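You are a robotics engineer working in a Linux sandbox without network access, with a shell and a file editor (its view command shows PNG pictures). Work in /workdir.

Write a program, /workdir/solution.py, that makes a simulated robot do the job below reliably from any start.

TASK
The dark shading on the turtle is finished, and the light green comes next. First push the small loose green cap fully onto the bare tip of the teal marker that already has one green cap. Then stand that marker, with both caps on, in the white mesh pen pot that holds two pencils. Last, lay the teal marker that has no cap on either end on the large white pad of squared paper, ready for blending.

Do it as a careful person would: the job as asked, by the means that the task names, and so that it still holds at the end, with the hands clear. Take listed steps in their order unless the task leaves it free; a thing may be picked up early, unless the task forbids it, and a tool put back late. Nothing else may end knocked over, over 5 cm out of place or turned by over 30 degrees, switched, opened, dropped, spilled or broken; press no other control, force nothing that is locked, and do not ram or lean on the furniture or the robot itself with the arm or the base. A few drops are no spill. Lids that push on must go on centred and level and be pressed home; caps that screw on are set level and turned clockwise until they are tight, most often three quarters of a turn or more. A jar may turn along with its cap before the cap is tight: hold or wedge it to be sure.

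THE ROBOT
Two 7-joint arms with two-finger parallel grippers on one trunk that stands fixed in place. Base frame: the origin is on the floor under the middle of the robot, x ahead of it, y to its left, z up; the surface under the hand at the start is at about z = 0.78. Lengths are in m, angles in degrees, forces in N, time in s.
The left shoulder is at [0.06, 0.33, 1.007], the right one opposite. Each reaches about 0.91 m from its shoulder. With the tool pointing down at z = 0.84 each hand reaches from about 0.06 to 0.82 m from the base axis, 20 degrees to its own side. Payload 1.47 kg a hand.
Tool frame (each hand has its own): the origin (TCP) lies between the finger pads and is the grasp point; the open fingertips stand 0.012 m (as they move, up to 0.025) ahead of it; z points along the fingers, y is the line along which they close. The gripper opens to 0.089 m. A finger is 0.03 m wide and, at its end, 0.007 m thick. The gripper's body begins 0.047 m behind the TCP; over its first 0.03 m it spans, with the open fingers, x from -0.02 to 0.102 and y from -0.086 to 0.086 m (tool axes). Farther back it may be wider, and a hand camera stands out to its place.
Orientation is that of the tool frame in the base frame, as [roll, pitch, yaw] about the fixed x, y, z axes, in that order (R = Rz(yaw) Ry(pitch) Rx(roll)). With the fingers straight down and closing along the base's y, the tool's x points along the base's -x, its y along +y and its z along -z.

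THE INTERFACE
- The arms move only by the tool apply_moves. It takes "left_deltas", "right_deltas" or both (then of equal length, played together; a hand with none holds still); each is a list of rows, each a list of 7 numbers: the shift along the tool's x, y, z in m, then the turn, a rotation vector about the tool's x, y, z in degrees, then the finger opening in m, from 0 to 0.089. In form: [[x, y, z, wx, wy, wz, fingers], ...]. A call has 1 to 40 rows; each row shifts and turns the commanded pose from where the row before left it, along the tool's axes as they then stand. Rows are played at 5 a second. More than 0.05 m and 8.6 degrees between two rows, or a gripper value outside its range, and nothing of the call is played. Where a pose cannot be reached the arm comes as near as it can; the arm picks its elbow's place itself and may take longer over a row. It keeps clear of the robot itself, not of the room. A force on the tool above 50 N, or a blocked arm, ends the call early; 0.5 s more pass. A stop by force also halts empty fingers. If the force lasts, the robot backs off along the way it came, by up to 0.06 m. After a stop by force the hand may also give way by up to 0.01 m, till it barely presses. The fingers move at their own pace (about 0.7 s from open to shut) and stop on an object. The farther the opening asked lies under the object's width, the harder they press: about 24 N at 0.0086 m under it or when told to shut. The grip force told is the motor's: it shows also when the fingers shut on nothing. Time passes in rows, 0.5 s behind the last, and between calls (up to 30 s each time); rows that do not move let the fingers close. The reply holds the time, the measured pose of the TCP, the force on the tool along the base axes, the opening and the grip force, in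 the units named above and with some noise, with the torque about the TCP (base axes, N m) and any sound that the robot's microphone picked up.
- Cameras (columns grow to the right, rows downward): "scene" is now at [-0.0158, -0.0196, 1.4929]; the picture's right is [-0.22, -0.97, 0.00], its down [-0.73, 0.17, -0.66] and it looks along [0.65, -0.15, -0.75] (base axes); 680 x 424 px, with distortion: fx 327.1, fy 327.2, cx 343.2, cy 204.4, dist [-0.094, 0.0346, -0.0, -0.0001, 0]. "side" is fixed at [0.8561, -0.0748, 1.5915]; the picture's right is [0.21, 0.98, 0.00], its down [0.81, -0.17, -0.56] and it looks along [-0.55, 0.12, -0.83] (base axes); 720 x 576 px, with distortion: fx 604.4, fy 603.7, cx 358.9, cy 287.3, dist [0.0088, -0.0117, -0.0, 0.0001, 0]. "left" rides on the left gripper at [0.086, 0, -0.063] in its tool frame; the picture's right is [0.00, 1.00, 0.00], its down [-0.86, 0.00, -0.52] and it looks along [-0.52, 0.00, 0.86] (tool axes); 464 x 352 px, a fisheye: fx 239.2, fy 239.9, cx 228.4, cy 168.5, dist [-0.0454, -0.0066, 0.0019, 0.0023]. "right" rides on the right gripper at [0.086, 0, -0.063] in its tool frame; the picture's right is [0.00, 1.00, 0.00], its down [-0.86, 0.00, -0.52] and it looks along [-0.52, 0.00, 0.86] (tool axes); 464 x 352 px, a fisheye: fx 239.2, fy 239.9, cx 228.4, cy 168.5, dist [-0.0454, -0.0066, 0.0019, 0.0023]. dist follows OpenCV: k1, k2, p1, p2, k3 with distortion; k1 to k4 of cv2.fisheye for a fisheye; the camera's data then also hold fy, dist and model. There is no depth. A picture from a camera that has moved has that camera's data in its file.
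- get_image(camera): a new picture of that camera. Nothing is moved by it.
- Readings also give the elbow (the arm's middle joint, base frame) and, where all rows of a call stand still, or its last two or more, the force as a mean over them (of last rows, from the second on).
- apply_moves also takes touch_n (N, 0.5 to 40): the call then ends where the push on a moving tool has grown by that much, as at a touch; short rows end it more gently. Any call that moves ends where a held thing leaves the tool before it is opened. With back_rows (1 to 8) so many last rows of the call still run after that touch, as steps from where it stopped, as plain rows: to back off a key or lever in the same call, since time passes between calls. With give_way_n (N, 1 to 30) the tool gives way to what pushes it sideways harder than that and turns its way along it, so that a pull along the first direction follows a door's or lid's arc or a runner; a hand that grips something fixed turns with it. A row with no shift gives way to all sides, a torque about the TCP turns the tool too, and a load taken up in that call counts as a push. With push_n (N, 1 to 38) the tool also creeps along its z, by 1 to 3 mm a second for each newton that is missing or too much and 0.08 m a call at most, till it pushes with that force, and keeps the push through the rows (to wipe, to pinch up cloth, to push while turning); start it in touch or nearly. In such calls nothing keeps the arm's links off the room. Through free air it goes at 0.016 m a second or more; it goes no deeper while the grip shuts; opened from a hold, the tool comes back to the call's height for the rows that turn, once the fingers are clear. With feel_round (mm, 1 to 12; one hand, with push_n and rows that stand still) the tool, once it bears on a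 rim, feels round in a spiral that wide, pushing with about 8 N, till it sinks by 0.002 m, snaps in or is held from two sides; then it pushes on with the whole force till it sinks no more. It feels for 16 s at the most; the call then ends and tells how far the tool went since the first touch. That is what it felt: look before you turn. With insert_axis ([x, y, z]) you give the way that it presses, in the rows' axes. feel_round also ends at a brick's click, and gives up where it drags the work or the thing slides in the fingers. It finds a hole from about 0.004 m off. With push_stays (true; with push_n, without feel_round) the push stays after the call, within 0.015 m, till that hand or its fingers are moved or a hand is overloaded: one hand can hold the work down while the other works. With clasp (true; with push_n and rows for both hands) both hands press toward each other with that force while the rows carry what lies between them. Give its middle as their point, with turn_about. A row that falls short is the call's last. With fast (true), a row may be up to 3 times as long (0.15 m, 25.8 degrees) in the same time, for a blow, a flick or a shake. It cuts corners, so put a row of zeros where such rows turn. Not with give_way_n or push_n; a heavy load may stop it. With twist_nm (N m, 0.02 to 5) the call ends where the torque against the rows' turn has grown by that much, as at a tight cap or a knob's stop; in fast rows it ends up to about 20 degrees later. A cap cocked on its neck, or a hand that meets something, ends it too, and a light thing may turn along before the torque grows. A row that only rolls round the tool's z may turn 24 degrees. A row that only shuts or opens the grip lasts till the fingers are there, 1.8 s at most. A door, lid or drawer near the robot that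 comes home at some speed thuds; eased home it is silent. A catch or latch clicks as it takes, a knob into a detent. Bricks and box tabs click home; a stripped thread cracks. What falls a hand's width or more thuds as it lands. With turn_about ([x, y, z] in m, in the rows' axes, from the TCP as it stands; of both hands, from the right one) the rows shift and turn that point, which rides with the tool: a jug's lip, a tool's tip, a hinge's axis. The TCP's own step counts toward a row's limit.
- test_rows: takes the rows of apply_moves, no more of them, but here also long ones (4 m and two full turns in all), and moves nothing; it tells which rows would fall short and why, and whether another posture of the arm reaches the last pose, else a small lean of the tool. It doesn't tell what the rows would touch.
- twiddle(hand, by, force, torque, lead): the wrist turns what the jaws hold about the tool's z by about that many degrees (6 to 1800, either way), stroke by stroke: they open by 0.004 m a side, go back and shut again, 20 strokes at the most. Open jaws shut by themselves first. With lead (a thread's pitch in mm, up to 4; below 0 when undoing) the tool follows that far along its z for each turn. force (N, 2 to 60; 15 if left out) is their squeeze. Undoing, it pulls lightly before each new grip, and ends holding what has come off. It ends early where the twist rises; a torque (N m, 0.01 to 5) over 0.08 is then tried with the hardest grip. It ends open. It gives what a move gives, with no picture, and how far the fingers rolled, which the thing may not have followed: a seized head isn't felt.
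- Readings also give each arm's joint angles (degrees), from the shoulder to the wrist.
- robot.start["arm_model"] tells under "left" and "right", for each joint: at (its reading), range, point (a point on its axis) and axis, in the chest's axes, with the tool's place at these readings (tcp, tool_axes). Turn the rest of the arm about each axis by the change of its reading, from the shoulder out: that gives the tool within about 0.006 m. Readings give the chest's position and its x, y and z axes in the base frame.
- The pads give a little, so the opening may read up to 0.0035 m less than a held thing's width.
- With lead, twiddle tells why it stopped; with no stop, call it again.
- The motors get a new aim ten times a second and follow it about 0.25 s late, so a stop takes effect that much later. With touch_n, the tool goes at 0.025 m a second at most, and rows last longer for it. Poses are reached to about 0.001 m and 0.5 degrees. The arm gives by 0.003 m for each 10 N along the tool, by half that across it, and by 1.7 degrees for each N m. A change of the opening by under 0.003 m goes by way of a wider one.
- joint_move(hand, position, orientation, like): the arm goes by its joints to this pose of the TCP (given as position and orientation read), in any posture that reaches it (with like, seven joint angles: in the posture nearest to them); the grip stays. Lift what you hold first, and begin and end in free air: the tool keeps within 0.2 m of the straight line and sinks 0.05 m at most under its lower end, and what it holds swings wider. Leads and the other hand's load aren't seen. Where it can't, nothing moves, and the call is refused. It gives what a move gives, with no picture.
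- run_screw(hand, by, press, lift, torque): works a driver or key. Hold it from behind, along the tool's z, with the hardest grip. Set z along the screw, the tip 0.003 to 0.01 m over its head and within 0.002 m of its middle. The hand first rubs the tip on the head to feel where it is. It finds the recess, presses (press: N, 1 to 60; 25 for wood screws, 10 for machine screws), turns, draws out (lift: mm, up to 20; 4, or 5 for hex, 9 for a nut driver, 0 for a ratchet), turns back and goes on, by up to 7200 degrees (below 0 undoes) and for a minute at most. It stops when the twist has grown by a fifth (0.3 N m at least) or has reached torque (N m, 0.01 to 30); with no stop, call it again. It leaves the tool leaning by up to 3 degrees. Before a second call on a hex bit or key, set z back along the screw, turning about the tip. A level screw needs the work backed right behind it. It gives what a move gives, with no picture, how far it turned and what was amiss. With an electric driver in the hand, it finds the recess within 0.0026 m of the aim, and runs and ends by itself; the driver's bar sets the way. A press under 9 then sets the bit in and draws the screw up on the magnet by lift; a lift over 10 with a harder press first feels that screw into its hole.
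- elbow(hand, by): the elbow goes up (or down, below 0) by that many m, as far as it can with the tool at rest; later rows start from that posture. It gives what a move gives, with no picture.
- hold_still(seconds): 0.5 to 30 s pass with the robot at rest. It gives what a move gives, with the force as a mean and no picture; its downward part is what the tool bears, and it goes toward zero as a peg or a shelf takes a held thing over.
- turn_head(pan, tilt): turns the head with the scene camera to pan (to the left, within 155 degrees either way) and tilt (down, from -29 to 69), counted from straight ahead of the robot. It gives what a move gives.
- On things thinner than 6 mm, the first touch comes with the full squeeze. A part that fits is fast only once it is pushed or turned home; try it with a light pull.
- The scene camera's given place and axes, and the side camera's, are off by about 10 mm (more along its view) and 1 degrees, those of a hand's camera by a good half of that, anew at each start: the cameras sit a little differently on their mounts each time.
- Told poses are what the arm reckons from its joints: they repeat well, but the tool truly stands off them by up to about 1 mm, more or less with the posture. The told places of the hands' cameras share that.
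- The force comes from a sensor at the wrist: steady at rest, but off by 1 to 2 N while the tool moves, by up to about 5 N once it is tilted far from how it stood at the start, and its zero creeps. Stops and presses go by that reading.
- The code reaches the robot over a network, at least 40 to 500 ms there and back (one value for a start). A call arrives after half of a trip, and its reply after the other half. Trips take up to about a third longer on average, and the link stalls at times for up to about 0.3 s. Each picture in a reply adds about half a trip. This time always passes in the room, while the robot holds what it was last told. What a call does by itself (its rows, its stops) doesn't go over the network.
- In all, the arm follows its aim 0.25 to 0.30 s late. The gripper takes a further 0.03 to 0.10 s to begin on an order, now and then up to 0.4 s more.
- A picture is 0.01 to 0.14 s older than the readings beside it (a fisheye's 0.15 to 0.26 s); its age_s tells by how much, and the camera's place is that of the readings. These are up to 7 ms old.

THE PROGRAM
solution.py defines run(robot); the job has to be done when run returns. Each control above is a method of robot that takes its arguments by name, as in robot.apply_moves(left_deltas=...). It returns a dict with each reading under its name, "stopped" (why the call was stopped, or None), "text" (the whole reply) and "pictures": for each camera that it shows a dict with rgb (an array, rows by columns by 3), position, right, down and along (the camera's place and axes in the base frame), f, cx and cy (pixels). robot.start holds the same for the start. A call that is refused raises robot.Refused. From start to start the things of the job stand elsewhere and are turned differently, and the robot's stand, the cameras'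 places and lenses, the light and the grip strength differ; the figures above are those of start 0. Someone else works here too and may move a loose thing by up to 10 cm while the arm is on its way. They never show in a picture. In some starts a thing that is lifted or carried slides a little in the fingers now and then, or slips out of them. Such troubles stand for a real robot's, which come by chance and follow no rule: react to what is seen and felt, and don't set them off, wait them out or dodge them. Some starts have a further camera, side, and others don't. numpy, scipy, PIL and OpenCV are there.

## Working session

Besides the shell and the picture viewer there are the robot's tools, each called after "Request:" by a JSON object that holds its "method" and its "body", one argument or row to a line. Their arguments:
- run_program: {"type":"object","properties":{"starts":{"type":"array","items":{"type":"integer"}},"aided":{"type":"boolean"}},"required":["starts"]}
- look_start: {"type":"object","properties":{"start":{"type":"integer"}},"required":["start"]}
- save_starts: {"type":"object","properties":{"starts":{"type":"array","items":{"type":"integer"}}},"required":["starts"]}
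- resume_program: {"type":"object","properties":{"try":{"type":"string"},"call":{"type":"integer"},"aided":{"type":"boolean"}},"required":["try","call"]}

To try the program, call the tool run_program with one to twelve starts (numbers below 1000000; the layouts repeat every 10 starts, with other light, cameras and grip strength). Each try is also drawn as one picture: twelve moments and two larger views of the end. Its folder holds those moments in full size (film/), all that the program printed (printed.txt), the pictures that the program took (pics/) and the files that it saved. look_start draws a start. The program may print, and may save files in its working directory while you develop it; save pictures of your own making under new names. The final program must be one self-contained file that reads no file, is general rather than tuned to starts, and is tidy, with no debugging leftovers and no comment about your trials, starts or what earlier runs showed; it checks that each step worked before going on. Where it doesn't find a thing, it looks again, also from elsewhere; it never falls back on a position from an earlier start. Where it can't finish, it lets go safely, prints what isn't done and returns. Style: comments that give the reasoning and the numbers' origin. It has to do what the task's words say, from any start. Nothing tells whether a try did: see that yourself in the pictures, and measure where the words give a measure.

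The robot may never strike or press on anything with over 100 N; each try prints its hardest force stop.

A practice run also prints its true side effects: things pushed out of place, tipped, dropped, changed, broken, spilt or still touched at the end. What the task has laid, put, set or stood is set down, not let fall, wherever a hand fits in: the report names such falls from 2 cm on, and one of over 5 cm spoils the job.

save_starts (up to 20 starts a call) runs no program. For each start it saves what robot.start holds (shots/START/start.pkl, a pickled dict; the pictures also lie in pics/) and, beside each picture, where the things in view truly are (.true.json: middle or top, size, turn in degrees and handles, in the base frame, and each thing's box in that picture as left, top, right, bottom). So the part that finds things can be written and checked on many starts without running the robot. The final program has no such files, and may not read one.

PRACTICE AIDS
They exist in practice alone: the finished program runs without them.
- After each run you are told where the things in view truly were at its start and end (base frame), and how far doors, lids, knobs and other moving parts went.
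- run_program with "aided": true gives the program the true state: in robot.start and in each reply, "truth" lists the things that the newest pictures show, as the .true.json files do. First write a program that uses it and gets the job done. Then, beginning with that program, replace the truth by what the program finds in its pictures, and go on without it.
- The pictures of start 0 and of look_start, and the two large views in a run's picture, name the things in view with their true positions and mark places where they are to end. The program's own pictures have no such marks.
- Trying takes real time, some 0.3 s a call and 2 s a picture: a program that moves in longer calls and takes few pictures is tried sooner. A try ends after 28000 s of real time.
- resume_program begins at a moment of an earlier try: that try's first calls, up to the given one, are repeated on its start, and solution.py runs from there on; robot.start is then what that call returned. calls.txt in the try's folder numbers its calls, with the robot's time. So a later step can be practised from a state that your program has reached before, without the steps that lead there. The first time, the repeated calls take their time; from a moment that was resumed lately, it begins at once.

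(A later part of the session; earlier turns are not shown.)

```bash
cd /workdir && cat src/f_job.py dev/truth.py dev/log.py dev/data.py
```

```text
# ---------------------------------------------------------------- the job

def standing(pen):
    return abs(pen.pose[2, 2]) > 0.7


class Job:
    def __init__(self, robot):
        self.marker = Pen("the capped marker", FINE_CAP + BARREL + BRUSH_END)
        self.cap = Pen("the loose cap", CAP_PARTS)
        self.bare = Pen("the marker without caps", FINE_END + BARREL + BRUSH_END)
        self.pot, self.pad = Pot(), Pad()
        self.rig = Rig(robot, [self.marker, self.cap, self.bare, self.pot, self.pad])
        self.hands = self.rig.hands
        self.capped = self.stood = self.laid = False

    # ------------------------------------------------------------ getting ready, finding things

    def unwind(self, hand):
        """Takes an empty hand to rest by its joints, which also puts the elbow and wrist as Chain expects."""
        self.rig.move({hand: [shift(EZ * max(0, hand.rest[2, 3] - hand.pose[2, 3])) @ hand.pose]})
        self.rig.call("joint_move", hand=hand.name, position=hand.rest[:3, 3].tolist(),
                      orientation=Rotation.from_matrix(hand.rest[:3, :3]).as_euler("xyz", degrees=True).tolist(),
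                      like=hand.chain.solve([hand.rest], EASY_POSTURE)[0][0].tolist())

    def get_ready(self):
        rig = self.rig
        for hand in self.hands:
            self.unwind(hand)
        self.survey(rig.things)
        # Views of one stretch of table from places and angles far apart: (x, y, height, yaw, lean).
        spots = [(0.40, 0.40, 0.24, 60, (10, -15)), (0.42, 0.20, 0.24, 130, (20, 20)),
                 (0.56, 0.24, 0.22, 90, (-20, 10)), (0.52, 0.34, 0.22, 30, (-15, -10))]
        groups = [[] for _ in self.hands]
        for x, y, height, yaw, lean in spots:
            rig.move({hand: rig.route(hand, downward([x, hand.side * y, rig.table + height], hand.side * yaw, (lean[0], hand.side * lean[1])))[0]
                      for hand in self.hands})
            for hand, group in zip(self.hands, groups):
                group.append(rig.look(hand))
        mounts, rig.table, agreed = calibrate(groups, rig.table)
        print("calibration", rig.table, agreed)
        for hand, mount in zip(self.hands, mounts):
            hand.mount = mount

    def look_over(self, hand, point, height):
        """A picture from a place where the hand has the point well in view, or None if it can't get there."""
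        yaws = np.arange(0, 360, 30)
        # The middle of the unhidden part of the picture is 0.3 of the camera's height ahead of the camera.
        goals = [downward([*point[:2], self.rig.table + height] - heading(yaw) * (0.3 * height - 0.067 + back), yaw)
                 for yaw in yaws for back in (0, 0.08, 0.16)]
        cost = hand.strain(goals) + np.tile([0, 0.5, 1], len(yaws)) + [difference(hand.pose, T)[1] / 400 for T in goals]
        if np.isinf(cost.min()):
            return None
        self.rig.go(hand, goals[cost.argmin()])
        return self.rig.look(hand)

    def need(self, thing):
        if thing.pose is None:
            self.search(thing)

    # ------------------------------------------------------------ picking up

    def grasps(self, pen):
        """Tool poses that take hold of a pen or cap where it is, and how awkward each hold is."""
        origin, axis, side = pen.pose[:3, 3], pen.pose[:3, 2], pen.pose[:3, 1]
        options = []  # (where the fingertips end, the line they close along, lean toward the camera's side, cost)
        if standing(pen):
            # The fingers take the upper half, so the cameras see the half with the mouth.
            top = apply(pen.pose, [0, 0, max(pen.ends, key=lambda z: z * axis[2])])
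            leans = (0, 15, 30, 45) if axis[2] > 0 else (45,)
            options = [(top - EZ * 0.019, apply(turn(EZ, spin), side), lean, lean / 60) for spin in (0, 90, 180, 270) for lean in leans]
        else:
            across = unit(np.cross(axis, EZ))  # puts the camera on the side that the axis points to
            if pen is self.cap:  # leaning toward the mouth leaves room for the other hand
                spots = [(0.022, -1, lean, 0) for lean in (40, 30)]
            elif pen is self.bare:
                spots = [(-BARREL_LENGTH / 2, way, lean, abs(lean) / 30) for way in (1, -1) for lean in (0, 15, 30, -10)]
            elif self.capped:  # by an end, leaning so that the gripper stays above the pot's rim
                spots = [(z, way, lean, 0) for z, way in ((0.012, -1), (-0.012 - BARREL_LENGTH, 1)) for lean in (45, 35)]
            else:  # near the tip, yet far enough that the fingers don't hide it
                spots = [(-0.034, way, lean, abs(lean) / 30 + (way < 0) * 2) for way in (1, -1) for lean in (0, 15, 30, -10)]
            for z, way, lean, cost in spots:
                # The lower corner of a finger ends 2 mm above what the thing lies on.
                tips = origin + axis * z + EZ * (0.002 - HALF + 0.013 * abs(np.sin(np.radians(lean))))
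                options.append((tips, across * way, lean, cost))
        poses = [frame(tips, -EZ, y) @ turn(EY, lean) @ shift(-EZ * FINGERTIP) for tips, y, lean, _ in options]
        return poses, np.array([option[3] for option in options], float)

    def best_grasp(self, hand, pen, then=()):
        """The best grasp for this hand and its cost; then are poses of which the thing is to reach one."""
        poses, cost = self.grasps(pen)
        before = [T @ shift(-EZ * STAND_OFF) for T in poses]
        room = np.minimum(*[gaps(at, gripper_balls(GAPE), self.rig.obstacles(pen)) for at in (poses, before)])
        cost += hand.strain(poses) + hand.strain(before) + crowding(room)
        if len(then):
            cost += [min(10, hand.strain([goal @ inverse(pen.pose) @ T for goal in then]).min()) for T in poses]
        return poses[cost.argmin()], cost.min()

    def pick_up(self, hand, pen, then=()):
        rig = self.rig
        for _ in range(5):
            self.need(pen)
            grasp, cost = self.best_grasp(hand, pen, then)
            if np.isinf(cost):
                raise Mishap(f"the {hand.name} hand can't take {pen.name} where it is")
            hand.opening = 0.06
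            rig.go(hand, grasp @ shift(-EZ * STAND_OFF))
            if not self.find_again(hand, pen):
                continue
            planned, (grasp, cost) = grasp, self.best_grasp(hand, pen, then)
            far, angle = difference(planned, grasp)
            if far < 0.012 and angle < 12 and np.isfinite(cost):
                break
        else:
            raise Mishap(f"{pen.name} doesn't stay in view")
        hand.opening = GAPE
        above = grasp @ shift(-EZ * STAND_OFF)
        rig.move({hand: [above, grasp @ shift(-EZ * 0.035)]})
        if rig.feel(hand, grasp, 3):
            rig.move({hand: [shift(EZ * 0.001) @ hand.pose]})
        seen = pen.pose
        if difference(hand.pose, grasp)[0] > 0.005 or not self.sight(pen, [rig.look(hand)]) or not same_place(seen, pen.pose):
            rig.move({hand: [above]})
            raise Mishap(f"{pen.name} isn't between the fingers")
        rig.set_fingers(hand, 0)
        if abs(hand.width - 2 * HALF) > 0.003:
            rig.set_fingers(hand, GAPE)
            rig.move({hand: [above]})
            raise Mishap(f"the fingers missed {pen.name}")
        hand.load, hand.hold = pen, centred(inverse(hand.pose) @ pen.pose)
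        rig.move({hand: [shift(EZ * 0.004) @ grasp, shift(EZ * 0.004) @ grasp @ shift(-EZ * 0.04)]}, step=0.015)

    def fetch(self, hand, pen, then=()):
        """Gets a thing into this hand, by way of the other one and the table if it is out of reach."""
        if hand.load is pen:
            return
        other = self.rig.other(hand)
        if other.load is pen:
            self.put_down(other)
        self.need(pen)
        if np.isinf(self.best_grasp(hand, pen)[1]):
            self.put_down(other)
            self.pick_up(other, pen)
            self.put_down(other)
        self.put_down(hand)
        self.pick_up(hand, pen, then)

    # ------------------------------------------------------------ setting down

    def best_place(self, hand, places, cost):
        """Of poses for the held thing, the one that suits the hand best; None if it reaches none."""
        poses = [T @ inverse(hand.hold) for T in places]
        fingers = gripper_balls(2 * HALF + SLACK)
        cost = cost + hand.strain(poses) + crowding(gaps(poses, fingers, self.rig.obstacles()))
        cost[lowest(poses, fingers) < self.rig.table - 0.001] = np.inf
        return places[cost.argmin()] if np.isfinite(cost.min()) else None

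    def lower(self, hand, place):
        """Lowers the held thing until it bears on something, and tells whether that is about at place."""
        goal = place @ inverse(hand.hold)
        self.rig.feel(hand, shift(-EZ * 0.008) @ goal, 2.5)
        return hand.pose[2, 3] - goal[2, 3] < 0.007

    def let_go(self, hand):
        """Takes the push off, opens just enough and draws the fingers straight back."""
        rig = self.rig
        pen, hand.load = hand.load, None
        rig.set_fingers(hand, 2 * HALF + SLACK)
        rig.move({hand: [hand.pose @ shift(-EZ * STAND_OFF)]}, step=0.015)

    def put_down(self, hand):
        """Sets what the hand holds on a free spot of the table which both hands reach."""
        if not hand.load:
            return
        rig, pen = self.rig, hand.load
        places = []
        for x, y, yaw in itertools.product((0.36, 0.44, 0.52), np.arange(-0.1, 0.31, 0.08), np.arange(0, 360, 45)):
            places += [frame([x, y, rig.table + HALF], heading(yaw), heading(yaw + way)) @ shift(-EZ * np.mean(pen.ends)) for way in (90, -90)]
            places.append(frame([x, y, rig.table - pen.ends[0]], EZ, heading(yaw)))
        cost = np.array([(T[2, 2] > 0.5) * (pen is not self.cap) * 20 + abs(T[1, 3]) * 5 for T in places], float)
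        cost += crowding(gaps(places, pen.own_balls(), rig.obstacles()) - 0.04)
        place = self.best_place(hand, places, cost)
        if place is None:
            raise Mishap(f"there is no place to put {pen.name} down")
        rig.go(hand, shift(EZ * 0.03) @ place @ inverse(hand.hold))
        if not self.lower(hand, place):
            raise Mishap(f"{pen.name} met something on its way down")
        self.let_go(hand)

    # ------------------------------------------------------------ step 1: the cap

    def meeting(self, holder, capper):
        """Where the marker is best held out, and how the cap is turned about it."""
        rig = self.rig
        places = [frame([x, y, rig.table + z], heading(way) * np.cos(rise) + EZ * np.sin(rise), heading(way + 90)) @ turn(EZ, roll)
                  for x, y, z in itertools.product((0.42, 0.50), (-0.08, 0.02, 0.10, 0.18), (0.11, 0.15))
                  for way in capper.side * np.array([60, 90, 120]) for rise in np.radians([0, 15, 30, 45])
                  for roll in (0, 40, -40, 180, 220, 140)]

        def cost(hand, poses):
            own = hand.own_balls()
            room = np.minimum(gaps(poses, own, rig.obstacles()) - 0.02, lowest(poses, own) - rig.table - 0.03)
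            tilt = np.arccos(np.clip(-np.array(poses)[:, 2, 2], -1, 1))
            return hand.strain(poses) + crowding(room) + 0.3 * tilt ** 2

        first = cost(holder, [T @ inverse(holder.hold) for T in places])
        options = [(i, turn(EZ, roll)) for i in np.argsort(first)[:400] for roll in (0, 90, 180, 270)]
        total = np.array([first[i] + 3 * places[i][2, 3] for i, _ in options])
        for gap in (0, APART):
            total += cost(capper, [places[i] @ shift(EZ * gap) @ roll @ inverse(capper.hold) for i, roll in options]) / 2
        for k, (i, roll) in enumerate(options[:4]):
            between = holder.hold @ roll @ inverse(capper.hold)
            # With the two pairs of fingers crosswise, each camera sees the error that the other can't.
            total[k::4] += crowding(gaps([between], capper.own_balls()[:GRIPPER], holder.own_balls()[:GRIPPER]))[0] + abs(between[1, 1])
        if np.isinf(total.min()):
            return None
        i, roll = options[total.argmin()]
        return places[i], roll

    def cap_marker(self):
        rig, marker, cap = self.rig, self.marker, self.cap
        for thing in (marker, cap, self.pot):
            self.need(thing)
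        if not any(hand.load for hand in self.hands):
            over_pot = [downward(self.pot.pose[:3, 3] + EZ * 0.25, yaw) for yaw in (0, 90, 180, 270)]
            cost = [min(10, self.best_grasp(hand, marker)[1]) + min(10, self.best_grasp(rig.other(hand), cap)[1])
                    + min(30, rig.other(hand).strain(over_pot).min()) + (hand.side < 0) for hand in self.hands]
            self.holder = self.hands[np.argmin(cost)]
        holder, capper = self.holder, rig.other(self.holder)
        self.fetch(holder, marker)
        self.fetch(capper, cap)
        if holder.load is not marker:
            raise Mishap("the marker had to be put down to pass the cap over")
        self.check_holds([holder, capper])
        plan = self.meeting(holder, capper)
        if plan is None:
            self.put_down(capper)
            self.put_down(holder)
            raise Mishap("tip and cap can't be brought together as they are held")
        place, roll = plan

        def capper_at(gap):
            return marker.pose @ shift(EZ * gap) @ roll @ inverse(capper.hold)

        rig.go(holder, place @ inverse(holder.hold))
        rig.go(capper, capper_at(APART))
        # Look and correct till the mouth is on the marker's axis, just ahead of the tip.
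        for _ in range(6):
            self.check_holds([holder, capper])
            goal = capper_at(TIP_LENGTH + 0.005)
            far, angle = difference(cap.pose, goal @ capper.hold)
            print("align", round(far * 1e3, 1), round(angle, 1))
            if far < 0.001 and angle < 1:
                break
            rig.move({capper: [goal]}, step=0.01)
        rig.heard = ""
        touched = rig.feel(capper, capper_at(-0.004), 4)
        gap = (inverse(marker.pose) @ cap.pose)[2, 3]
        print("touch", touched, round(gap * 1e3, 1), capper.force, rig.heard)
        if touched and gap < 0.007:
            rig.feel(capper, capper_at(-0.018), 12)
            print("press", round((inverse(marker.pose) @ cap.pose)[2, 3] * 1e3, 1), capper.force, rig.heard)
        rig.move({capper: [capper_at(gap)]}, step=0.003)
        print("relax", round((inverse(marker.pose) @ cap.pose)[2, 3] * 1e3, 1), capper.force, rig.heard)
        if "snap" not in rig.heard:
            rig.move({capper: [capper_at(APART)]}, step=0.005)
            raise Mishap("the cap didn't go on")
        rig.look(holder), rig.look(capper)
        marker.parts, self.capped = FINE_CAP + BARREL + CAP_PARTS, True
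        capper.load, capper.hold, cap.pose = marker, capper.hold @ inverse(roll), None
        self.let_go(holder)
        rig.look(holder)

    # ------------------------------------------------------------ step 2: the pot

    def places_in_pot(self, end_up=(1, -1)):
        """Poses of the marker upright in the pot, in the room on either side of the pencils."""
        pot, low, high = self.pot, *self.marker.ends
        spots = heading(np.arange(0, 360, 10))[:, None] * np.arange(0.012, 0.028, 0.002)[:, None]
        spots = spots.reshape(-1, 3)
        room = POT_RADIUS - np.linalg.norm(spots, axis=1)
        for foot, top in pot.pencils:
            room = np.minimum(room, to_segment(spots, foot * [1, 1, 0], top * [1, 1, 0]) - PENCIL_RADIUS)
        along = unit((pot.pencils[0][1] - pot.pencils[0][0]) * [1, 1, 0])
        side = np.cross(EZ, along)
        places, cost = [], []
        for way in (1, -1):
            best = np.argmax(np.where(spots @ side * way > 0, room - 0.05 * np.abs(spots @ along), -1))
            for up, spin in itertools.product(end_up, (0, 90, 180, 270)):
                foot = spots[best] + EZ * (POT_FLOOR + (-low if up > 0 else high))
                places.append(pot.pose @ frame(foot, EZ * up, apply(turn(EZ, spin), side)))
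                cost.append((0.016 - room[best]) / 0.005)
        return places, np.array(cost)

    def stand_marker(self):
        rig, marker = self.rig, self.marker
        self.need(self.pot)
        self.need(marker)
        hand = self.take(marker, self.places_in_pot()[0])
        for _ in range(6):
            self.need(self.pot)
            place = self.best_place(hand, *self.places_in_pot())
            if place is None:
                self.put_down(hand)
                raise Mishap(f"the {hand.name} hand can't reach into the pot")
            above = shift(EZ * (POT_HEIGHT + 0.012)) @ place @ inverse(hand.hold)
            far, angle = difference(hand.pose, above)
            if far < 0.004 and angle < 3:
                break
            rig.go(hand, above)
            self.check_holds([hand])
            self.find_again(hand, self.pot)
        else:
            raise Mishap("the pot doesn't stay in view")
        rig.move({hand: [above]})
        if not self.lower(hand, place):
            rig.move({hand: [above]}, step=0.01)
            raise Mishap("the marker met something on its way into the pot")
        rig.look(hand)
        self.let_go(hand)
        rig.look(hand)
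        self.stood = True

    # ------------------------------------------------------------ step 3: the pad

    def places_on_pad(self):
        """Poses of the marker flat on the pad, and a cost for coming near its edges or the card."""
        pad, z = self.pad, np.linspace(*self.bare.ends, 9)
        grid = np.arange(-0.08, 0.081, 0.005)
        x, y, yaw = [a.ravel() for a in np.meshgrid(grid, grid, np.arange(0, 180, 5))]
        points = np.column_stack([x, y, 0 * x])[:, None] + heading(yaw)[:, None] * (z - z.mean())[:, None]
        edge = PAD_SIDE / 2 - np.abs(points).max((1, 2))
        room = edge
        if pad.card is not None:
            outside = np.abs(apply(inverse(pad.card), points)[..., :2]) - [CARD_LENGTH / 2, CARD_WIDTH / 2]
            room = np.minimum(edge, outside.max(2).min(1) - HALF)
        cost = (room.max() - room) / 0.005 + np.hypot(x, y) * 5
        best = [i for i in np.argsort(cost)[:60] if edge[i] > 0.008]
        places = [pad.pose @ frame([x[i], y[i], HALF], heading(yaw[i] + flip), heading(yaw[i] + flip + 90)) @ shift(-EZ * z.mean())
                  for i in best for flip in (0, 180)]
        return places, np.repeat(cost[best], 2)

    def take(self, pen, then):
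        """The hand that holds the pen, after picking it up with the one that suits where it is to go."""
        for hand in self.hands:
            if hand.load is pen:
                return hand
        hand = min(self.hands, key=lambda hand: self.best_grasp(hand, pen, then)[1])
        self.fetch(hand, pen, then)
        return hand

    def lay_marker(self):
        rig, bare = self.rig, self.bare
        self.need(self.pad)
        self.need(bare)
        hand = self.take(bare, self.places_on_pad()[0][:40])
        self.need(self.pad)
        if self.look_over(hand, self.pad.pose[:3, 3], 0.13):
            self.find_again(hand, self.pad)
        for _ in range(6):
            self.need(self.pad)
            place = self.best_place(hand, *self.places_on_pad())
            if place is None:
                self.put_down(hand)
                raise Mishap(f"the {hand.name} hand can't reach the pad")
            above = shift(EZ * 0.04) @ place @ inverse(hand.hold)
            far, angle = difference(hand.pose, above)
            if far < 0.008 and angle < 6:
                break
            rig.go(hand, above)
            self.check_holds([hand])
            self.find_again(hand, self.pad)
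        else:
            raise Mishap("the pad doesn't stay in view")
        rig.move({hand: [above]})
        if not self.lower(hand, place):
            rig.move({hand: [above]}, step=0.01)
            raise Mishap("the marker met something on its way down to the pad")
        self.let_go(hand)
        rig.look(hand)
        self.laid = True

    def carry_out(self):
        self.get_ready()
        for _ in range(12):
            try:
                if not self.capped:
                    self.cap_marker()
                if not self.stood:
                    self.stand_marker()
                if not self.laid:
                    self.lay_marker()
                break
            except Mishap as mishap:
                print("Trying again:", mishap)
        for hand in self.hands:
            self.rig.withdraw(hand)
        self.survey([])


STAND_OFF, GAPE, SLACK, APART, GRIPPER = 0.07, 0.04, 0.012, 0.055, 26


def crowding(room):
    """A cost for passing near things: none from 0.025 m on, unbearable under 0.003 m."""
    return np.where(room < 0.003, np.inf, 4 * np.maximum(0, 1 - room / 0.025) ** 2)


def same_place(A, B):
    return np.linalg.norm((A - B)[:3, 3]) < 0.006 and abs(A[:3, 2] @ B[:3, 2]) > 0.98


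def centred(hold):
    """A thing's pose in the tool's axes once the flat pads have squared it up and centred it."""
    side = max((0, 1), key=lambda i: abs(hold[1, i]))
    T = frame(hold[:3, 3] * [1, 0, 1], hold[:3, 2] * [1, 0, 1], EY)
    return max((T @ turn(EZ, roll) for roll in (0, 90, 180, 270)), key=lambda T: T[:3, 1] @ hold[:3, 1])


def run(robot):
    Job(robot).carry_out()

# development only: the true state stands in for the vision
_T={}
def _keep(rep):
    _T['now']=rep.get('truth') or []
def _get(name,k=0):
    f=[t for t in _T['now'] if t['name']==name and 'centre' in t]
    return f[k] if len(f)>k else None
def _dir(t,off=90):
    e=np.radians(90-t['tilt']); return heading(t['yaw']+off)*np.cos(e)+EZ*np.sin(e)
def _true_pose(job,thing):
    if thing is job.marker or thing is job.bare:
        t=_get('dark green marker' if thing is job.marker else 'light green marker')
        if not t: return None
        c=np.array(t['centre']); a=_dir(t); f=_get('dark green fine tip cap')
        if thing is job.marker and f: a=unit(c-np.array(f['centre']))
        y=np.cross(EZ,a) if abs(a[2])<0.99 else EY
        return frame(c+a*0.0298,a,y)
    if thing is job.cap:
        t=_get('dark green brush tip cap')
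        if not t: return None
        a=_dir(t)
        return frame(np.array(t['centre'])-a*0.0175,a,heading(t['yaw']) if abs(a[2])>0.9 else np.cross(EZ,a))
    if thing is job.pot:
        t=_get('pen pot')
        if not t: return None
        P=shift([*t['centre'][:2],0.78]); pens=[]
        for k in (0,1):
            p=_get('pencil',k)
            if p: 
                d=_dir(dict(yaw=p['yaw'],tilt=90-p['tilt']),0); c=np.array(p['centre'])-P[:3,3]; pens.append((c-d*0.086,c+d*0.086))
        if pens: thing.pencils=pens
        return P
    t=_get('grid paper pad')
    if not t: return None
    P=shift([*t['centre'][:2],0.784])@turn(EZ,t['yaw']); c=_get('turtle card strip')
    if c and 'corners' in c:
        K=np.array(c['corners']); e=max((K[1]-K[0],K[2]-K[1]),key=np.linalg.norm)
        thing.card=inverse(P)@frame(K.mean(0),EZ,np.cross(EZ,e))
    return P
def _look(self,hand):
    rep=self.robot.get_image(camera=hand.name); _keep(rep); return View(rep['pictures'][hand.name],hand.mount)
Rig.look=_look
def _sight(self,thing,views):
    P=_true_pose(self,thing)
    if P is None: return False
    if thing.pose is not None and np.linalg.norm((P-thing.pose)[:3,3])>0.004: print('MOVED',thing.name,np.round((P-thing.pose)[:3,3],3))
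    thing.pose=P; return True
def _survey(self,things):
    self.rig.call('turn_head',pan=0,tilt=50)
    for cam in ('scene','side'):
        if cam in self.rig.robot.start['pictures']:
            _keep(self.rig.robot.get_image(camera=cam))
            for t in things: _sight(self,t,[])
    if len(things)>1:
        _keep(self.rig.robot.start)
        for t in things:
            if t.pose is None: _sight(self,t,[])
def _search(self,thing):
    for h in self.hands: self.rig.withdraw(h)
    _survey(self,[thing])
    for h,p in ((0,(0.45,0.1)),(1,(0.45,-0.1)),(0,(0.6,0.25)),(1,(0.6,-0.05)),(0,(0.35,0.3))):
        if thing.pose is None and self.look_over(self.hands[h],p,0.2): _sight(self,thing,[])
    print('SEARCH',thing.name,None if thing.pose is None else np.round(thing.pose[:3,2:].T,3).tolist())
    if thing.pose is None: raise RuntimeError('not found')
def _find_again(self,hand,thing):
    if self.sight(thing,[self.rig.look(hand)]): return True
    thing.pose=None; return False
def _check_holds(self,hands):
    got={}
    for h in hands:
        self.rig.look(h)
        for g in hands:
            P=_true_pose(self,g.load)
            if P is not None: got[g]=P
    for h,P in got.items():
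        H=inverse(h.pose)@P
        if h.load is self.cap:
            t=_get('dark green brush tip cap'); c=apply(H,[0,0,0.0175]); H=h.hold.copy(); 
            dt=np.degrees(np.arccos((h.pose@H)[2,2]))-np.degrees(np.arccos(P[2,2]))
            if abs(dt)>1.5: print('CAP TILT',round(dt,1),t)
            H[:3,3]+=c-apply(H,[0,0,0.0175])
        H=frame(H[:3,3],H[:3,2],h.hold[:3,1])
        d=difference(h.hold,H)
        if d[0]>0.0015 or d[1]>1.5: print('SLID',h.load.name,np.round((H-h.hold)[:3,3]*1e3,1),round(d[1],1)); h.hold=centred(H); h.load.pose=h.pose@h.hold
Job.sight,Job.survey,Job.search,Job.find_again,Job.check_holds=_sight,_survey,_search,_find_again,_check_holds

import pickle as _pk
class _Log:
    "development only: keeps every reply for offline work"
    def __init__(s,r):
        s._r=r; s.start=r.start; s.Refused=r.Refused; s.items=[('start',{},r.start)]
    def __getattr__(s,n):
        f=getattr(s._r,n)
        def g(**kw):
            rep=f(**kw); s.items.append((n,kw,rep)); return rep
        return g
    def save(s): _pk.dump(s.items,open('log.pkl','wb'))
_run=run
def run(robot):
    L=_Log(robot)
    try: _run(L)
    finally: L.save()
import pickle,sys,os,numpy as np,cv2
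sys.path.insert(0,'/workdir')
import glob
_src=''.join(open(f).read() for f in sorted(glob.glob('/workdir/src/*.py')))
exec(compile(_src,'all','exec'))
def tdir(t,off=90):
    e=np.radians(90-t['tilt']); return heading(t['yaw']+off)*np.cos(e)+EZ*np.sin(e)
def true_poses(truth):
    T={}
    for t in truth or []:
        if 'centre' in t: T.setdefault(t['name'],[]).append(t)
    out={}
    for k,nm in (('M','dark green marker'),('B','light green marker')):
        if nm in T:
            t=T[nm][0]; c=np.array(t['centre']); a=tdir(t)
            if k=='M' and 'dark green fine tip cap' in T and abs(t['tilt']-90)>1: a=unit(c-T['dark green fine tip cap'][0]['centre'])
            if abs(c[2]-0.786)<0.0006: c[2]=0.7865
            out[k]=frame(c+a*0.0298,a,np.cross(EZ,a) if abs(a[2])<0.99 else heading(t['yaw']))
    if 'dark green brush tip cap' in T:
        t=T['dark green brush tip cap'][0]; a=tdir(t); out['C']=frame(np.array(t['centre'])-a*0.0175+EZ*0.0005*(t['tilt']==0),a,heading(t['yaw']) if abs(a[2])>0.9 else np.cross(EZ,a))
    if 'pen pot' in T: out['pot']=shift([*T['pen pot'][0]['centre'][:2],0.78])
    if len(T.get('pencil',[]))==2:
        out['pencils']=[]
        for p in T['pencil']:
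            d=tdir(dict(yaw=p['yaw'],tilt=90-p['tilt']),0); c=np.array(p['centre']); out['pencils'].append((c-d*0.086,c+d*0.086))
    if 'grid paper pad' in T: t=T['grid paper pad'][0]; out['pad']=shift([*t['centre'][:2],0.784])@turn(EZ,t['yaw'])
    if 'turtle card strip' in T and 'corners' in T['turtle card strip'][0]:
        K=np.array(T['turtle card strip'][0]['corners']); e=max((K[1]-K[0],K[2]-K[1]),key=np.linalg.norm); out['card']=frame(K.mean(0),EZ,np.cross(EZ,e))
    return out
class Shot: pass
def load(run):
    "every picture of a run, with calibrated view, hands' state and truth"
    L=pickle.load(open(f'/workdir/runs/{run}/log.pkl','rb'))
    f=f'/workdir/runs/{run}/mounts.pkl'
    pics=[(i,*list(r['pictures'].items())[0]) for i,(n,kw,r) in enumerate(L) if n=='get_image']
    if not os.path.exists(f):
        groups=[[View(p) for i,c,p in pics if c==h][:4] for h in('left','right')]
        pickle.dump(calibrate(groups,0.78),open(f,'wb'))
    mounts,table,_=pickle.load(open(f,'rb')); mounts=dict(zip(('left','right'),mounts))
    out=[]; known=true_poses(L[0][2].get('truth'))
    for i,(n,kw,r) in enumerate(L):
        if n!='get_image': last=r; continue
        s=Shot(); s.run,s.i=run,i; (s.cam,s.pic),=r['pictures'].items(); s.mount=mounts.get(s.cam,np.eye(4)); s.table=table
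        s.tool={h:pose(Rotation.from_euler('xyz',last[h+'_orientation'],degrees=True).as_matrix(),last[h+'_position']) for h in('left','right')}
        s.width={h:last[h+'_gripper_width'] for h in('left','right')}
        s.true=true_poses(r.get('truth')); known={**known,**s.true}; s.known=known
        s.held={}
        for k in 'MCB':
            if k in known:
                for h in ('left','right'):
                    l=apply(inverse(s.tool[h])@known[k],[0,0,0.0175 if k=='C' else -0.03])
                    if 0.008<s.width[h]<0.018 and np.linalg.norm(l)<(0.045 if k=='C' else 0.09) and abs(l[1])<0.005: s.held.setdefault(k,h)
        s.capped='M' in known and 'C' in known and np.linalg.norm((known['M']-known['C'])[:3,3])<0.005
        out.append(s)
    tint={c:wood_tint([View(s.pic,s.mount) for s in out if s.cam==c][:4 if c!='scene' else 1],table) for c in {s.cam for s in out}}
    for s in out: s.view=View(s.pic,s.mount,tint[s.cam])
    return out
RUNS=['010_start0']+[f'011_start{i}' for i in range(1,10)]

def montage(ims,cols,f='/workdir/v/m.png'):
    H=max(i.shape[0] for i in ims);W=max(i.shape[1] for i in ims)
    M=np.zeros((H*((len(ims)+cols-1)//cols),W*cols,3),np.uint8)
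    for k,i in enumerate(ims): M[k//cols*H:k//cols*H+i.shape[0],k%cols*W:k%cols*W+i.shape[1]]=np.clip(i,0,255)
    cv2.imwrite(f,M[...,::-1])
def painted(v):
    return v.colours@np.array([[0,160,255],[0,255,0],[200,200,200],[255,0,0]])
```

View /workdir/start0/pics/000_scene.png

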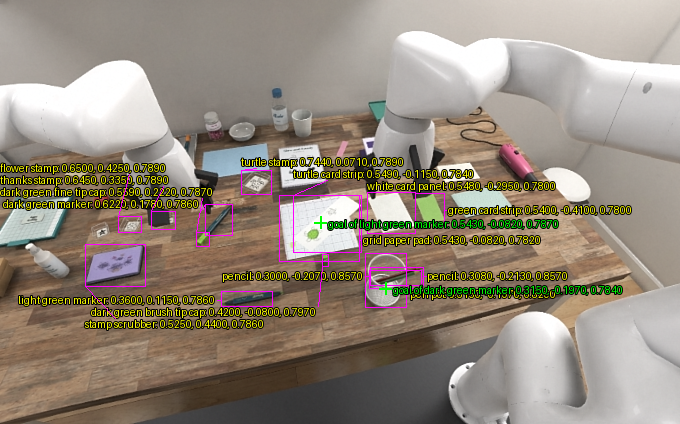

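```bash
cd /workdir && cat dev/pics.py dev/show.py dev/t6.py dev/t7.py; ls runs; ls runs/011_start3; python3 dev/show.py 011_start3 0 200 | cut -c1-150 | head -100
```

```text
import pickle,sys,cv2,numpy as np
# usage: pics.py out scale cols run:i,i,... ...
out,sc,cols=sys.argv[1],float(sys.argv[2]),int(sys.argv[3]); ims=[]
for a in sys.argv[4:]:
    run,idx=a.split(':'); L=pickle.load(open(f'/workdir/runs/{run}/log.pkl','rb'))
    P=[i for i,x in enumerate(L) if x[0]=='get_image']
    for i in idx.split(','):
        i=P[int(i[1:])] if i[0]=='p' else int(i)
        (cam,p),=L[i][2]['pictures'].items()
        im=cv2.resize(np.ascontiguousarray(np.asarray(p['rgb'])[...,::-1]),None,fx=sc,fy=sc,interpolation=cv2.INTER_CUBIC if sc>1 else cv2.INTER_AREA)
        cv2.putText(im,f'{run} {i} {cam}',(4,14),0,0.45,(0,255,255),1); ims.append(im)
H=max(i.shape[0] for i in ims);W=max(i.shape[1] for i in ims)
M=np.zeros((H*((len(ims)+cols-1)//cols),W*cols,3),np.uint8)
for k,i in enumerate(ims): M[k//cols*H:k//cols*H+i.shape[0],k%cols*W:k%cols*W+i.shape[1]]=i
cv2.imwrite(out,M)
import pickle,sys,numpy as np
L=pickle.load(open(f'/workdir/runs/{sys.argv[1]}/log.pkl','rb'))
a=int(sys.argv[2]) if len(sys.argv)>2 else 0; b=int(sys.argv[3]) if len(sys.argv)>3 else len(L)
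for i,(n,kw,r) in list(enumerate(L))[a:b]:
    if n=='get_image': print(i,'pic',kw['camera']); continue
    s=f"{i} {n[:5]} t{r['time_s']}"
    for h in('left','right'):
        if h+'_deltas' in kw or kw.get('hand')==h:
            s+=f" | {h[0]} n{len(kw.get(h+'_deltas',[]))} p{r[h+'_position']} q{np.round(r[h+'_joint angles']).astype(int).tolist()} w{r[h+'_gripper_width']} F{r.get(h+'_mean force',r[h+'_ft_force'])}"
    print(s.replace(', ',','),{k:v for k,v in kw.items() if k in('touch_n',)} or '',r.get('heard',''),(r['stopped'] or '')[:170])
from data import *
def chroma(rgb): 
    l=np.log(rgb+6); return np.stack([l[...,0]-l[...,1],l[...,2]-l[...,1],l[...,1]],-1)
res={k:[] for k in ('teal','green','tip','white','red','pgreen','wood')}
for run in RUNS:
    S=load(run); line=run
    for cam in ('scene','left','right'):
        V=[View(s.pic,s.mount) for s in S if s.cam==cam]
        ch=Chart((0.3,-0.45),(0.7,0.45),0.78,0.004)
        W=[chroma(v.sample(ch.points)[v.shows(ch.points)]) for v in V[:4 if cam!='scene' else 1]]
        wood=np.median(np.vstack(W),0); line+=f' | {cam} {np.round(wood,2)} sd{np.round(np.std([np.median(w,0) for w in W],0)[:2],2)}'
        if cam=='scene': continue
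        res['wood'].append(np.vstack(W)[::50]-wood)
        for s,v in zip([s for s in S if s.cam==cam],V):
            def add(k,P):
                P=np.array(P); P=P[v.shows(P)&(np.linalg.norm(P-v.pose[:3,3],axis=1)<0.25)]
                if len(P): res[k].append(chroma(v.sample(P))-wood)
            for k in 'MB':
                if k in s.true and s.held.get(k,cam)==cam:
                    add('teal',apply(s.true[k],[[0,0,z] for z in np.arange(-0.08,-0.002,0.004)]))
                    if not s.capped or k=='B': add('tip',apply(s.true[k],[[0,0,0.0225]]))
            if 'C' in s.true and s.held.get('C',cam)==cam: add('green',apply(s.true['C'],[[0,0,z] for z in np.arange(0.005,0.031,0.004)]))
            if 'pad' in s.true: add('white',apply(s.true['pad'],[[x,y,0] for x in(-.07,.07) for y in(-.07,.07)]))
            if 'pencils' in s.true:
                for k,(a,b) in zip(('red','pgreen'),s.true['pencils']): add(k,np.linspace(a,b,20)[13:17])

M=np.full((600,1200,3),255,np.uint8)
for g in np.arange(-2,2.01,0.25):
    c=(0,0,0) if abs(g)<1e-6 else (220,220,220)
    for o in (0,600): cv2.line(M,(int(o+350+g*300),0),(int(o+350+g*300),600),c) if 0<=350+g*300<600 else 0
    cv2.line(M,(0,int(250-g*250)),(600,int(250-g*250)),c)
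for g in np.arange(-3,2,0.5): cv2.line(M,(600,int(150-g*150)),(1200,int(150-g*150)),(0,0,0) if g==0 else (220,220,220))
for k,c in zip(('wood','teal','green','tip','white','red','pgreen'),((0,165,255),(160,128,0),(0,230,0),(0,90,0),(128,128,128),(0,0,255),(200,0,200))):
    A=np.vstack(res[k]); print(k,len(A),np.round(np.percentile(A,[5,25,50,75,95],axis=0).T,2).tolist())
    for a in A[np.random.permutation(len(A))[:2500]]:
        cv2.circle(M,(int(350+a[0]*300),int(250-a[1]*250)),1,c,-1); cv2.circle(M,(int(950+a[0]*300),int(150-a[2]*150)),1,c,-1)
cv2.imwrite('/workdir/v/m.png',M)
from data import *
ims=[]
S=load('011_start6')
for s in S:
    if s.cam in('left','right') and 'C' in s.true and 43<=s.i<=84:
        v=s.view; C=s.true['C']; p=v.project(apply(C,[0,0,0.0175])); d=np.linalg.norm(C[:3,3]-v.pose[:3,3])
        if p.min()<0: continue
        r=int(0.03/d*240); im=cv2.resize(cv2.getRectSubPix(v.rgb,(2*r,2*r),tuple(p)),(260,260),interpolation=cv2.INTER_CUBIC)
        m=(v.project(C[:3,3]-C[:3,2]*0.008)-p)*130/r+130; cv2.circle(im,tuple(m.astype(int)),3,(255,0,0),-1)
        cv2.putText(im,f'{s.i} {s.cam} {d:.2f}',(4,14),0,0.45,(255,255,0),1); ims.append(im)
montage(ims,5)
002_start0
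003_start0
004_start0
005_start0
006_start0
007_start0
007_start2
007_start8
008_start0
009_start0
010_start0
011_start1
011_start2
011_start3
011_start4
011_start5
011_start6
011_start7
011_start8
011_start9
calls.txt
film
film.png
log.pkl
mounts.pkl
pics
printed.txt
solution.py
0 start t0.0   
1 apply t1.3 | l n3 p[0.4628,0.2424,1.0501] q[75,-24,-52,116,-19,79,-151] w0.0889 F[-0.21,0.05,0.11]   
2 joint t3.4 | l n0 p[0.2996,0.5799,1.0502] q[17,-42,-45,126,-28,87,-128] w0.0889 F[0.0,-0.3,-0.1]   
3 apply t4.5 | r n2 p[0.3639,-0.1451,1.0936] q[58,-26,-21,119,-9,85,-140] w0.0889 F[0.03,0.13,0.24]   
4 joint t6.2 | r n0 p[0.299,-0.5808,1.0494] q[18,-43,-46,126,-29,87,-127] w0.0889 F[-0.4,-0.2,0.0]   
5 turn_ t7.4   
6 pic scene
7 pic side
8 apply t10.3 | l n9 p[0.4004,0.4004,1.0196] q[31,-43,-42,138,-12,67,-121] w0.0889 F[0.89,-0.11,0.02] | r n9 p[0.3993,-0.4001,1.0193] q[32,-43,-43,138
9 pic left
10 pic right
11 apply t15.4 | l n20 p[0.4206,0.2004,1.02] q[16,-26,16,137,-24,62,-9] w0.0889 F[0.14,-0.62,-0.24] | r n20 p[0.4201,-0.1994,1.0203] q[17,-25,16,137,-
12 pic left
13 pic right
14 apply t18.9 | l n12 p[0.5598,0.2397,1.0002] q[7,26,7,75,-8,101,-75] w0.0889 F[-0.21,-0.48,0.12] | r n12 p[0.5595,-0.2405,1.0007] q[8,26,7,75,-8,100
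15 pic left
16 pic right
17 apply t22.7 | l n14 p[0.5212,0.3407,1.0005] q[-15,11,11,97,7,88,-156] w0.0889 F[0.05,0.05,-0.1] | r n14 p[0.5202,-0.3399,0.9999] q[-14,10,10,97,7,8
18 pic left
19 pic right
20 apply t35.3 | l n26 p[0.6676,0.2793,0.8762] q[5,32,0,88,0,60,-31] w0.0601 F[0.43,-0.21,-0.61]   
21 pic left
22 apply t37.0 | l n4 p[0.6685,0.2808,0.842] q[5,34,0,90,0,55,-31] w0.0402 F[0.35,-0.13,-0.32]   
23 apply t41.6 | l n20 p[0.6688,0.2805,0.8079] q[5,37,0,92,0,51,-31] w0.0402 F[0.07,-0.14,-0.25] {'touch_n': 3}  
24 pic left
25 apply t43.4 | l n3 p[0.6689,0.2808,0.8082] q[5,37,0,92,0,51,-30] w0.0137 F[0.17,-0.13,0.02]   
26 apply t45.3 | l n6 p[0.6685,0.2808,0.8506] q[5,34,0,90,0,57,-30] w0.0137 F[-0.05,-0.14,-0.2]   
27 apply t53.2 | r n36 p[0.4697,0.0187,0.8902] q[22,18,20,108,-8,55,46] w0.0601 F[-0.03,0.23,-0.38]   
28 pic right
29 apply t54.9 | r n4 p[0.47,0.0203,0.8553] q[22,22,20,109,-9,51,47] w0.0402 F[0.05,0.4,-0.38]   
30 apply t59.5 | r n20 p[0.4702,0.02,0.8216] q[23,25,19,111,-11,46,48] w0.0402 F[-0.35,-0.03,-0.06] {'touch_n': 3}  
31 pic right
32 apply t61.4 | r n3 p[0.4703,0.0201,0.8217] q[23,25,19,111,-11,46,48] w0.0137 F[-0.32,-0.05,-0.03]   
33 apply t63.3 | r n6 p[0.47,0.0198,0.8646] q[22,20,20,109,-8,51,46] w0.0137 F[-0.23,-0.18,0.07]   
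34 pic left
35 pic right
36 apply t69.8 | r n24 p[0.4207,-0.4196,0.9819] q[6,-20,-17,134,-7,66,-98] w0.0137 F[-0.22,-0.07,0.25]   
37 apply t73.5 | l n15 p[0.4995,0.0595,0.9206] q[-12,7,31,127,58,48,-114] w0.0133 F[0.95,0.7,-0.04]   
38 apply t78.2 | r n20 p[0.4982,-0.0492,0.9989] q[19,-1,0,123,55,55,-14] w0.0137 F[-0.5,0.2,-0.01]   
39 pic left
40 pic right
41 apply t80.3 | r n5 p[0.4986,-0.0346,0.9827] q[20,2,1,123,56,53,-14] w0.0137 F[-0.37,-0.16,-0.11]   
42 pic left
43 pic right
44 apply t85.5 | r n22 p[0.5002,-0.0085,0.9582] q[21,5,3,122,60,48,-16] w0.0137 F[-0.6,-0.3,1.0] {'touch_n': 4}  stopped in row 21 (right hand): the f
45 apply t88.2 | r n12 p[0.5014,-0.0018,0.9522] q[22,7,3,122,60,48,-16] w0.0137 F[1.1,-0.1,0.2] {'touch_n': 12} snap stopped in row 10 (right hand): t
46 apply t89.5 | r n3 p[0.5007,-0.0043,0.9523] q[21,6,3,122,61,48,-17] w0.0137 F[2.23,2.01,-0.45]   
47 pic left
48 pic right
49 apply t91.3 | l n3 p[0.5013,0.0665,0.9157] q[-12,7,30,127,57,47,-113] w0.0257 F[0.33,0.32,0.19]   
50 apply t93.4 | l n7 p[0.5009,0.1157,0.9656] q[-17,0,26,126,54,59,-111] w0.0257 F[0.73,0.8,0.07]   
51 pic left
52 apply t98.2 | r n20 p[0.4668,-0.2223,1.0598] q[16,-12,-1,114,0,77,-74] w0.0137 F[-0.3,-0.01,-0.22]   
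53 pic right
54 pic right
55 apply t99.9 | r n3 p[0.4668,-0.2212,1.0586] q[15,-12,-1,114,0,77,-73] w0.0137 F[-0.14,0.09,-0.38]   
56 apply t108.6 | r n40 p[0.4669,-0.2215,0.9782] q[15,-10,-1,126,0,64,-73] w0.0137 F[-0.1,-0.2,-0.4] {'touch_n': 2.5}  
57 apply t112.6 | r n21 p[0.4671,-0.2214,0.9492] q[15,-8,-1,129,0,59,-73] w0.0137 F[-0.3,0.0,0.6] {'touch_n': 2.5}  stopped in row 17 (right hand): th
58 pic right
59 apply t114.2 | r n3 p[0.4671,-0.2214,0.9492] q[15,-8,-1,129,0,59,-73] w0.0254 F[-0.31,-0.02,0.07]   
60 apply t116.3 | r n7 p[0.4671,-0.2215,1.0192] q[15,-11,0,120,0,71,-73] w0.0254 F[-0.4,-0.08,0.11]   
61 pic right
62 apply t121.9 | l n22 p[0.3,0.5805,1.0503] q[-40,-26,-5,128,-2,78,-154] w0.0889 F[-0.23,0.07,-0.27]   
63 apply t127.2 | r n23 p[0.4093,0.1996,0.8752] q[43,39,19,79,-13,65,-26] w0.0601 F[-0.13,0.35,-0.4]   
64 pic right
65 apply t128.9 | r n4 p[0.4098,0.2004,0.8424] q[43,41,19,82,-14,60,-26] w0.0402 F[-0.12,0.32,-0.58]   
66 apply t133.6 | r n20 p[0.4096,0.201,0.8062] q[44,44,18,83,-15,55,-25] w0.0402 F[-0.56,0.23,0.07] {'touch_n': 3}  
67 pic right
68 apply t135.4 | r n3 p[0.4096,0.2011,0.8063] q[44,44,18,83,-15,55,-25] w0.0137 F[-0.53,0.17,-0.06]   
69 apply t137.3 | r n6 p[0.4104,0.1999,0.8512] q[43,40,19,80,-14,62,-26] w0.0137 F[-0.56,-0.01,0.06]   
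70 apply t140.6 | r n13 p[0.6044,-0.0275,0.9094] q[18,34,15,81,-9,67,-56] w0.0133 F[-0.2,-0.03,0.07]   
71 pic right
72 pic right
73 apply t143.7 | r n10 p[0.6222,-0.0357,0.8509] q[24,38,5,82,-3,59,-3] w0.0133 F[-0.33,0.21,-0.26]   
74 pic right
75 pic right
76 apply t145.5 | r n3 p[0.6213,-0.0365,0.8508] q[24,38,5,82,-3,60,-3] w0.0133 F[-0.28,-0.02,-0.01]   
77 apply t150.8 | r n26 p[0.6212,-0.0367,0.8098] q[24,42,4,84,-3,55,-2] w0.0133 F[-0.6,-0.1,0.5] {'touch_n': 2.5}  stopped in row 23 (right hand): the
78 apply t152.3 | r n3 p[0.6212,-0.0367,0.8098] q[24,42,4,84,-3,55,-2] w0.0257 F[-0.55,-0.12,0.18]   
79 apply t154.4 | r n7 p[0.6215,-0.0362,0.88] q[24,37,5,80,-3,63,-3] w0.0257 F[-0.55,-0.11,0.2]   
80 pic right
81 apply t155.8 | l n3 p[0.3001,0.5803,1.0503] q[-40,-26,-5,128,-2,78,-154] w0.0889 F[0.12,-0.1,-0.25]   
82 apply t162.3 | r n29 p[0.2995,-0.5806,1.051] q[12,-39,-42,127,-25,85,-131] w0.0885 F[-0.55,-0.19,-0.05]   
83 turn_ t163.4   
84 pic scene
85 pic side
```

```bash
cd /workdir && python3 dev/pics.py v/m.png 0.8 5 011_start3:9,10,12,13,15,16,18,19,21,24,28,31,34,35,39,40,42,43,47,48 && python3 dev/pics.py v/m2.png 0.8 5 011_start3:51,53,58,61,64,67,71,74,80 && python3 dev/pics.py v/m3.png 1.3 2 011_start3:6,84
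```

```text
(no output)
```

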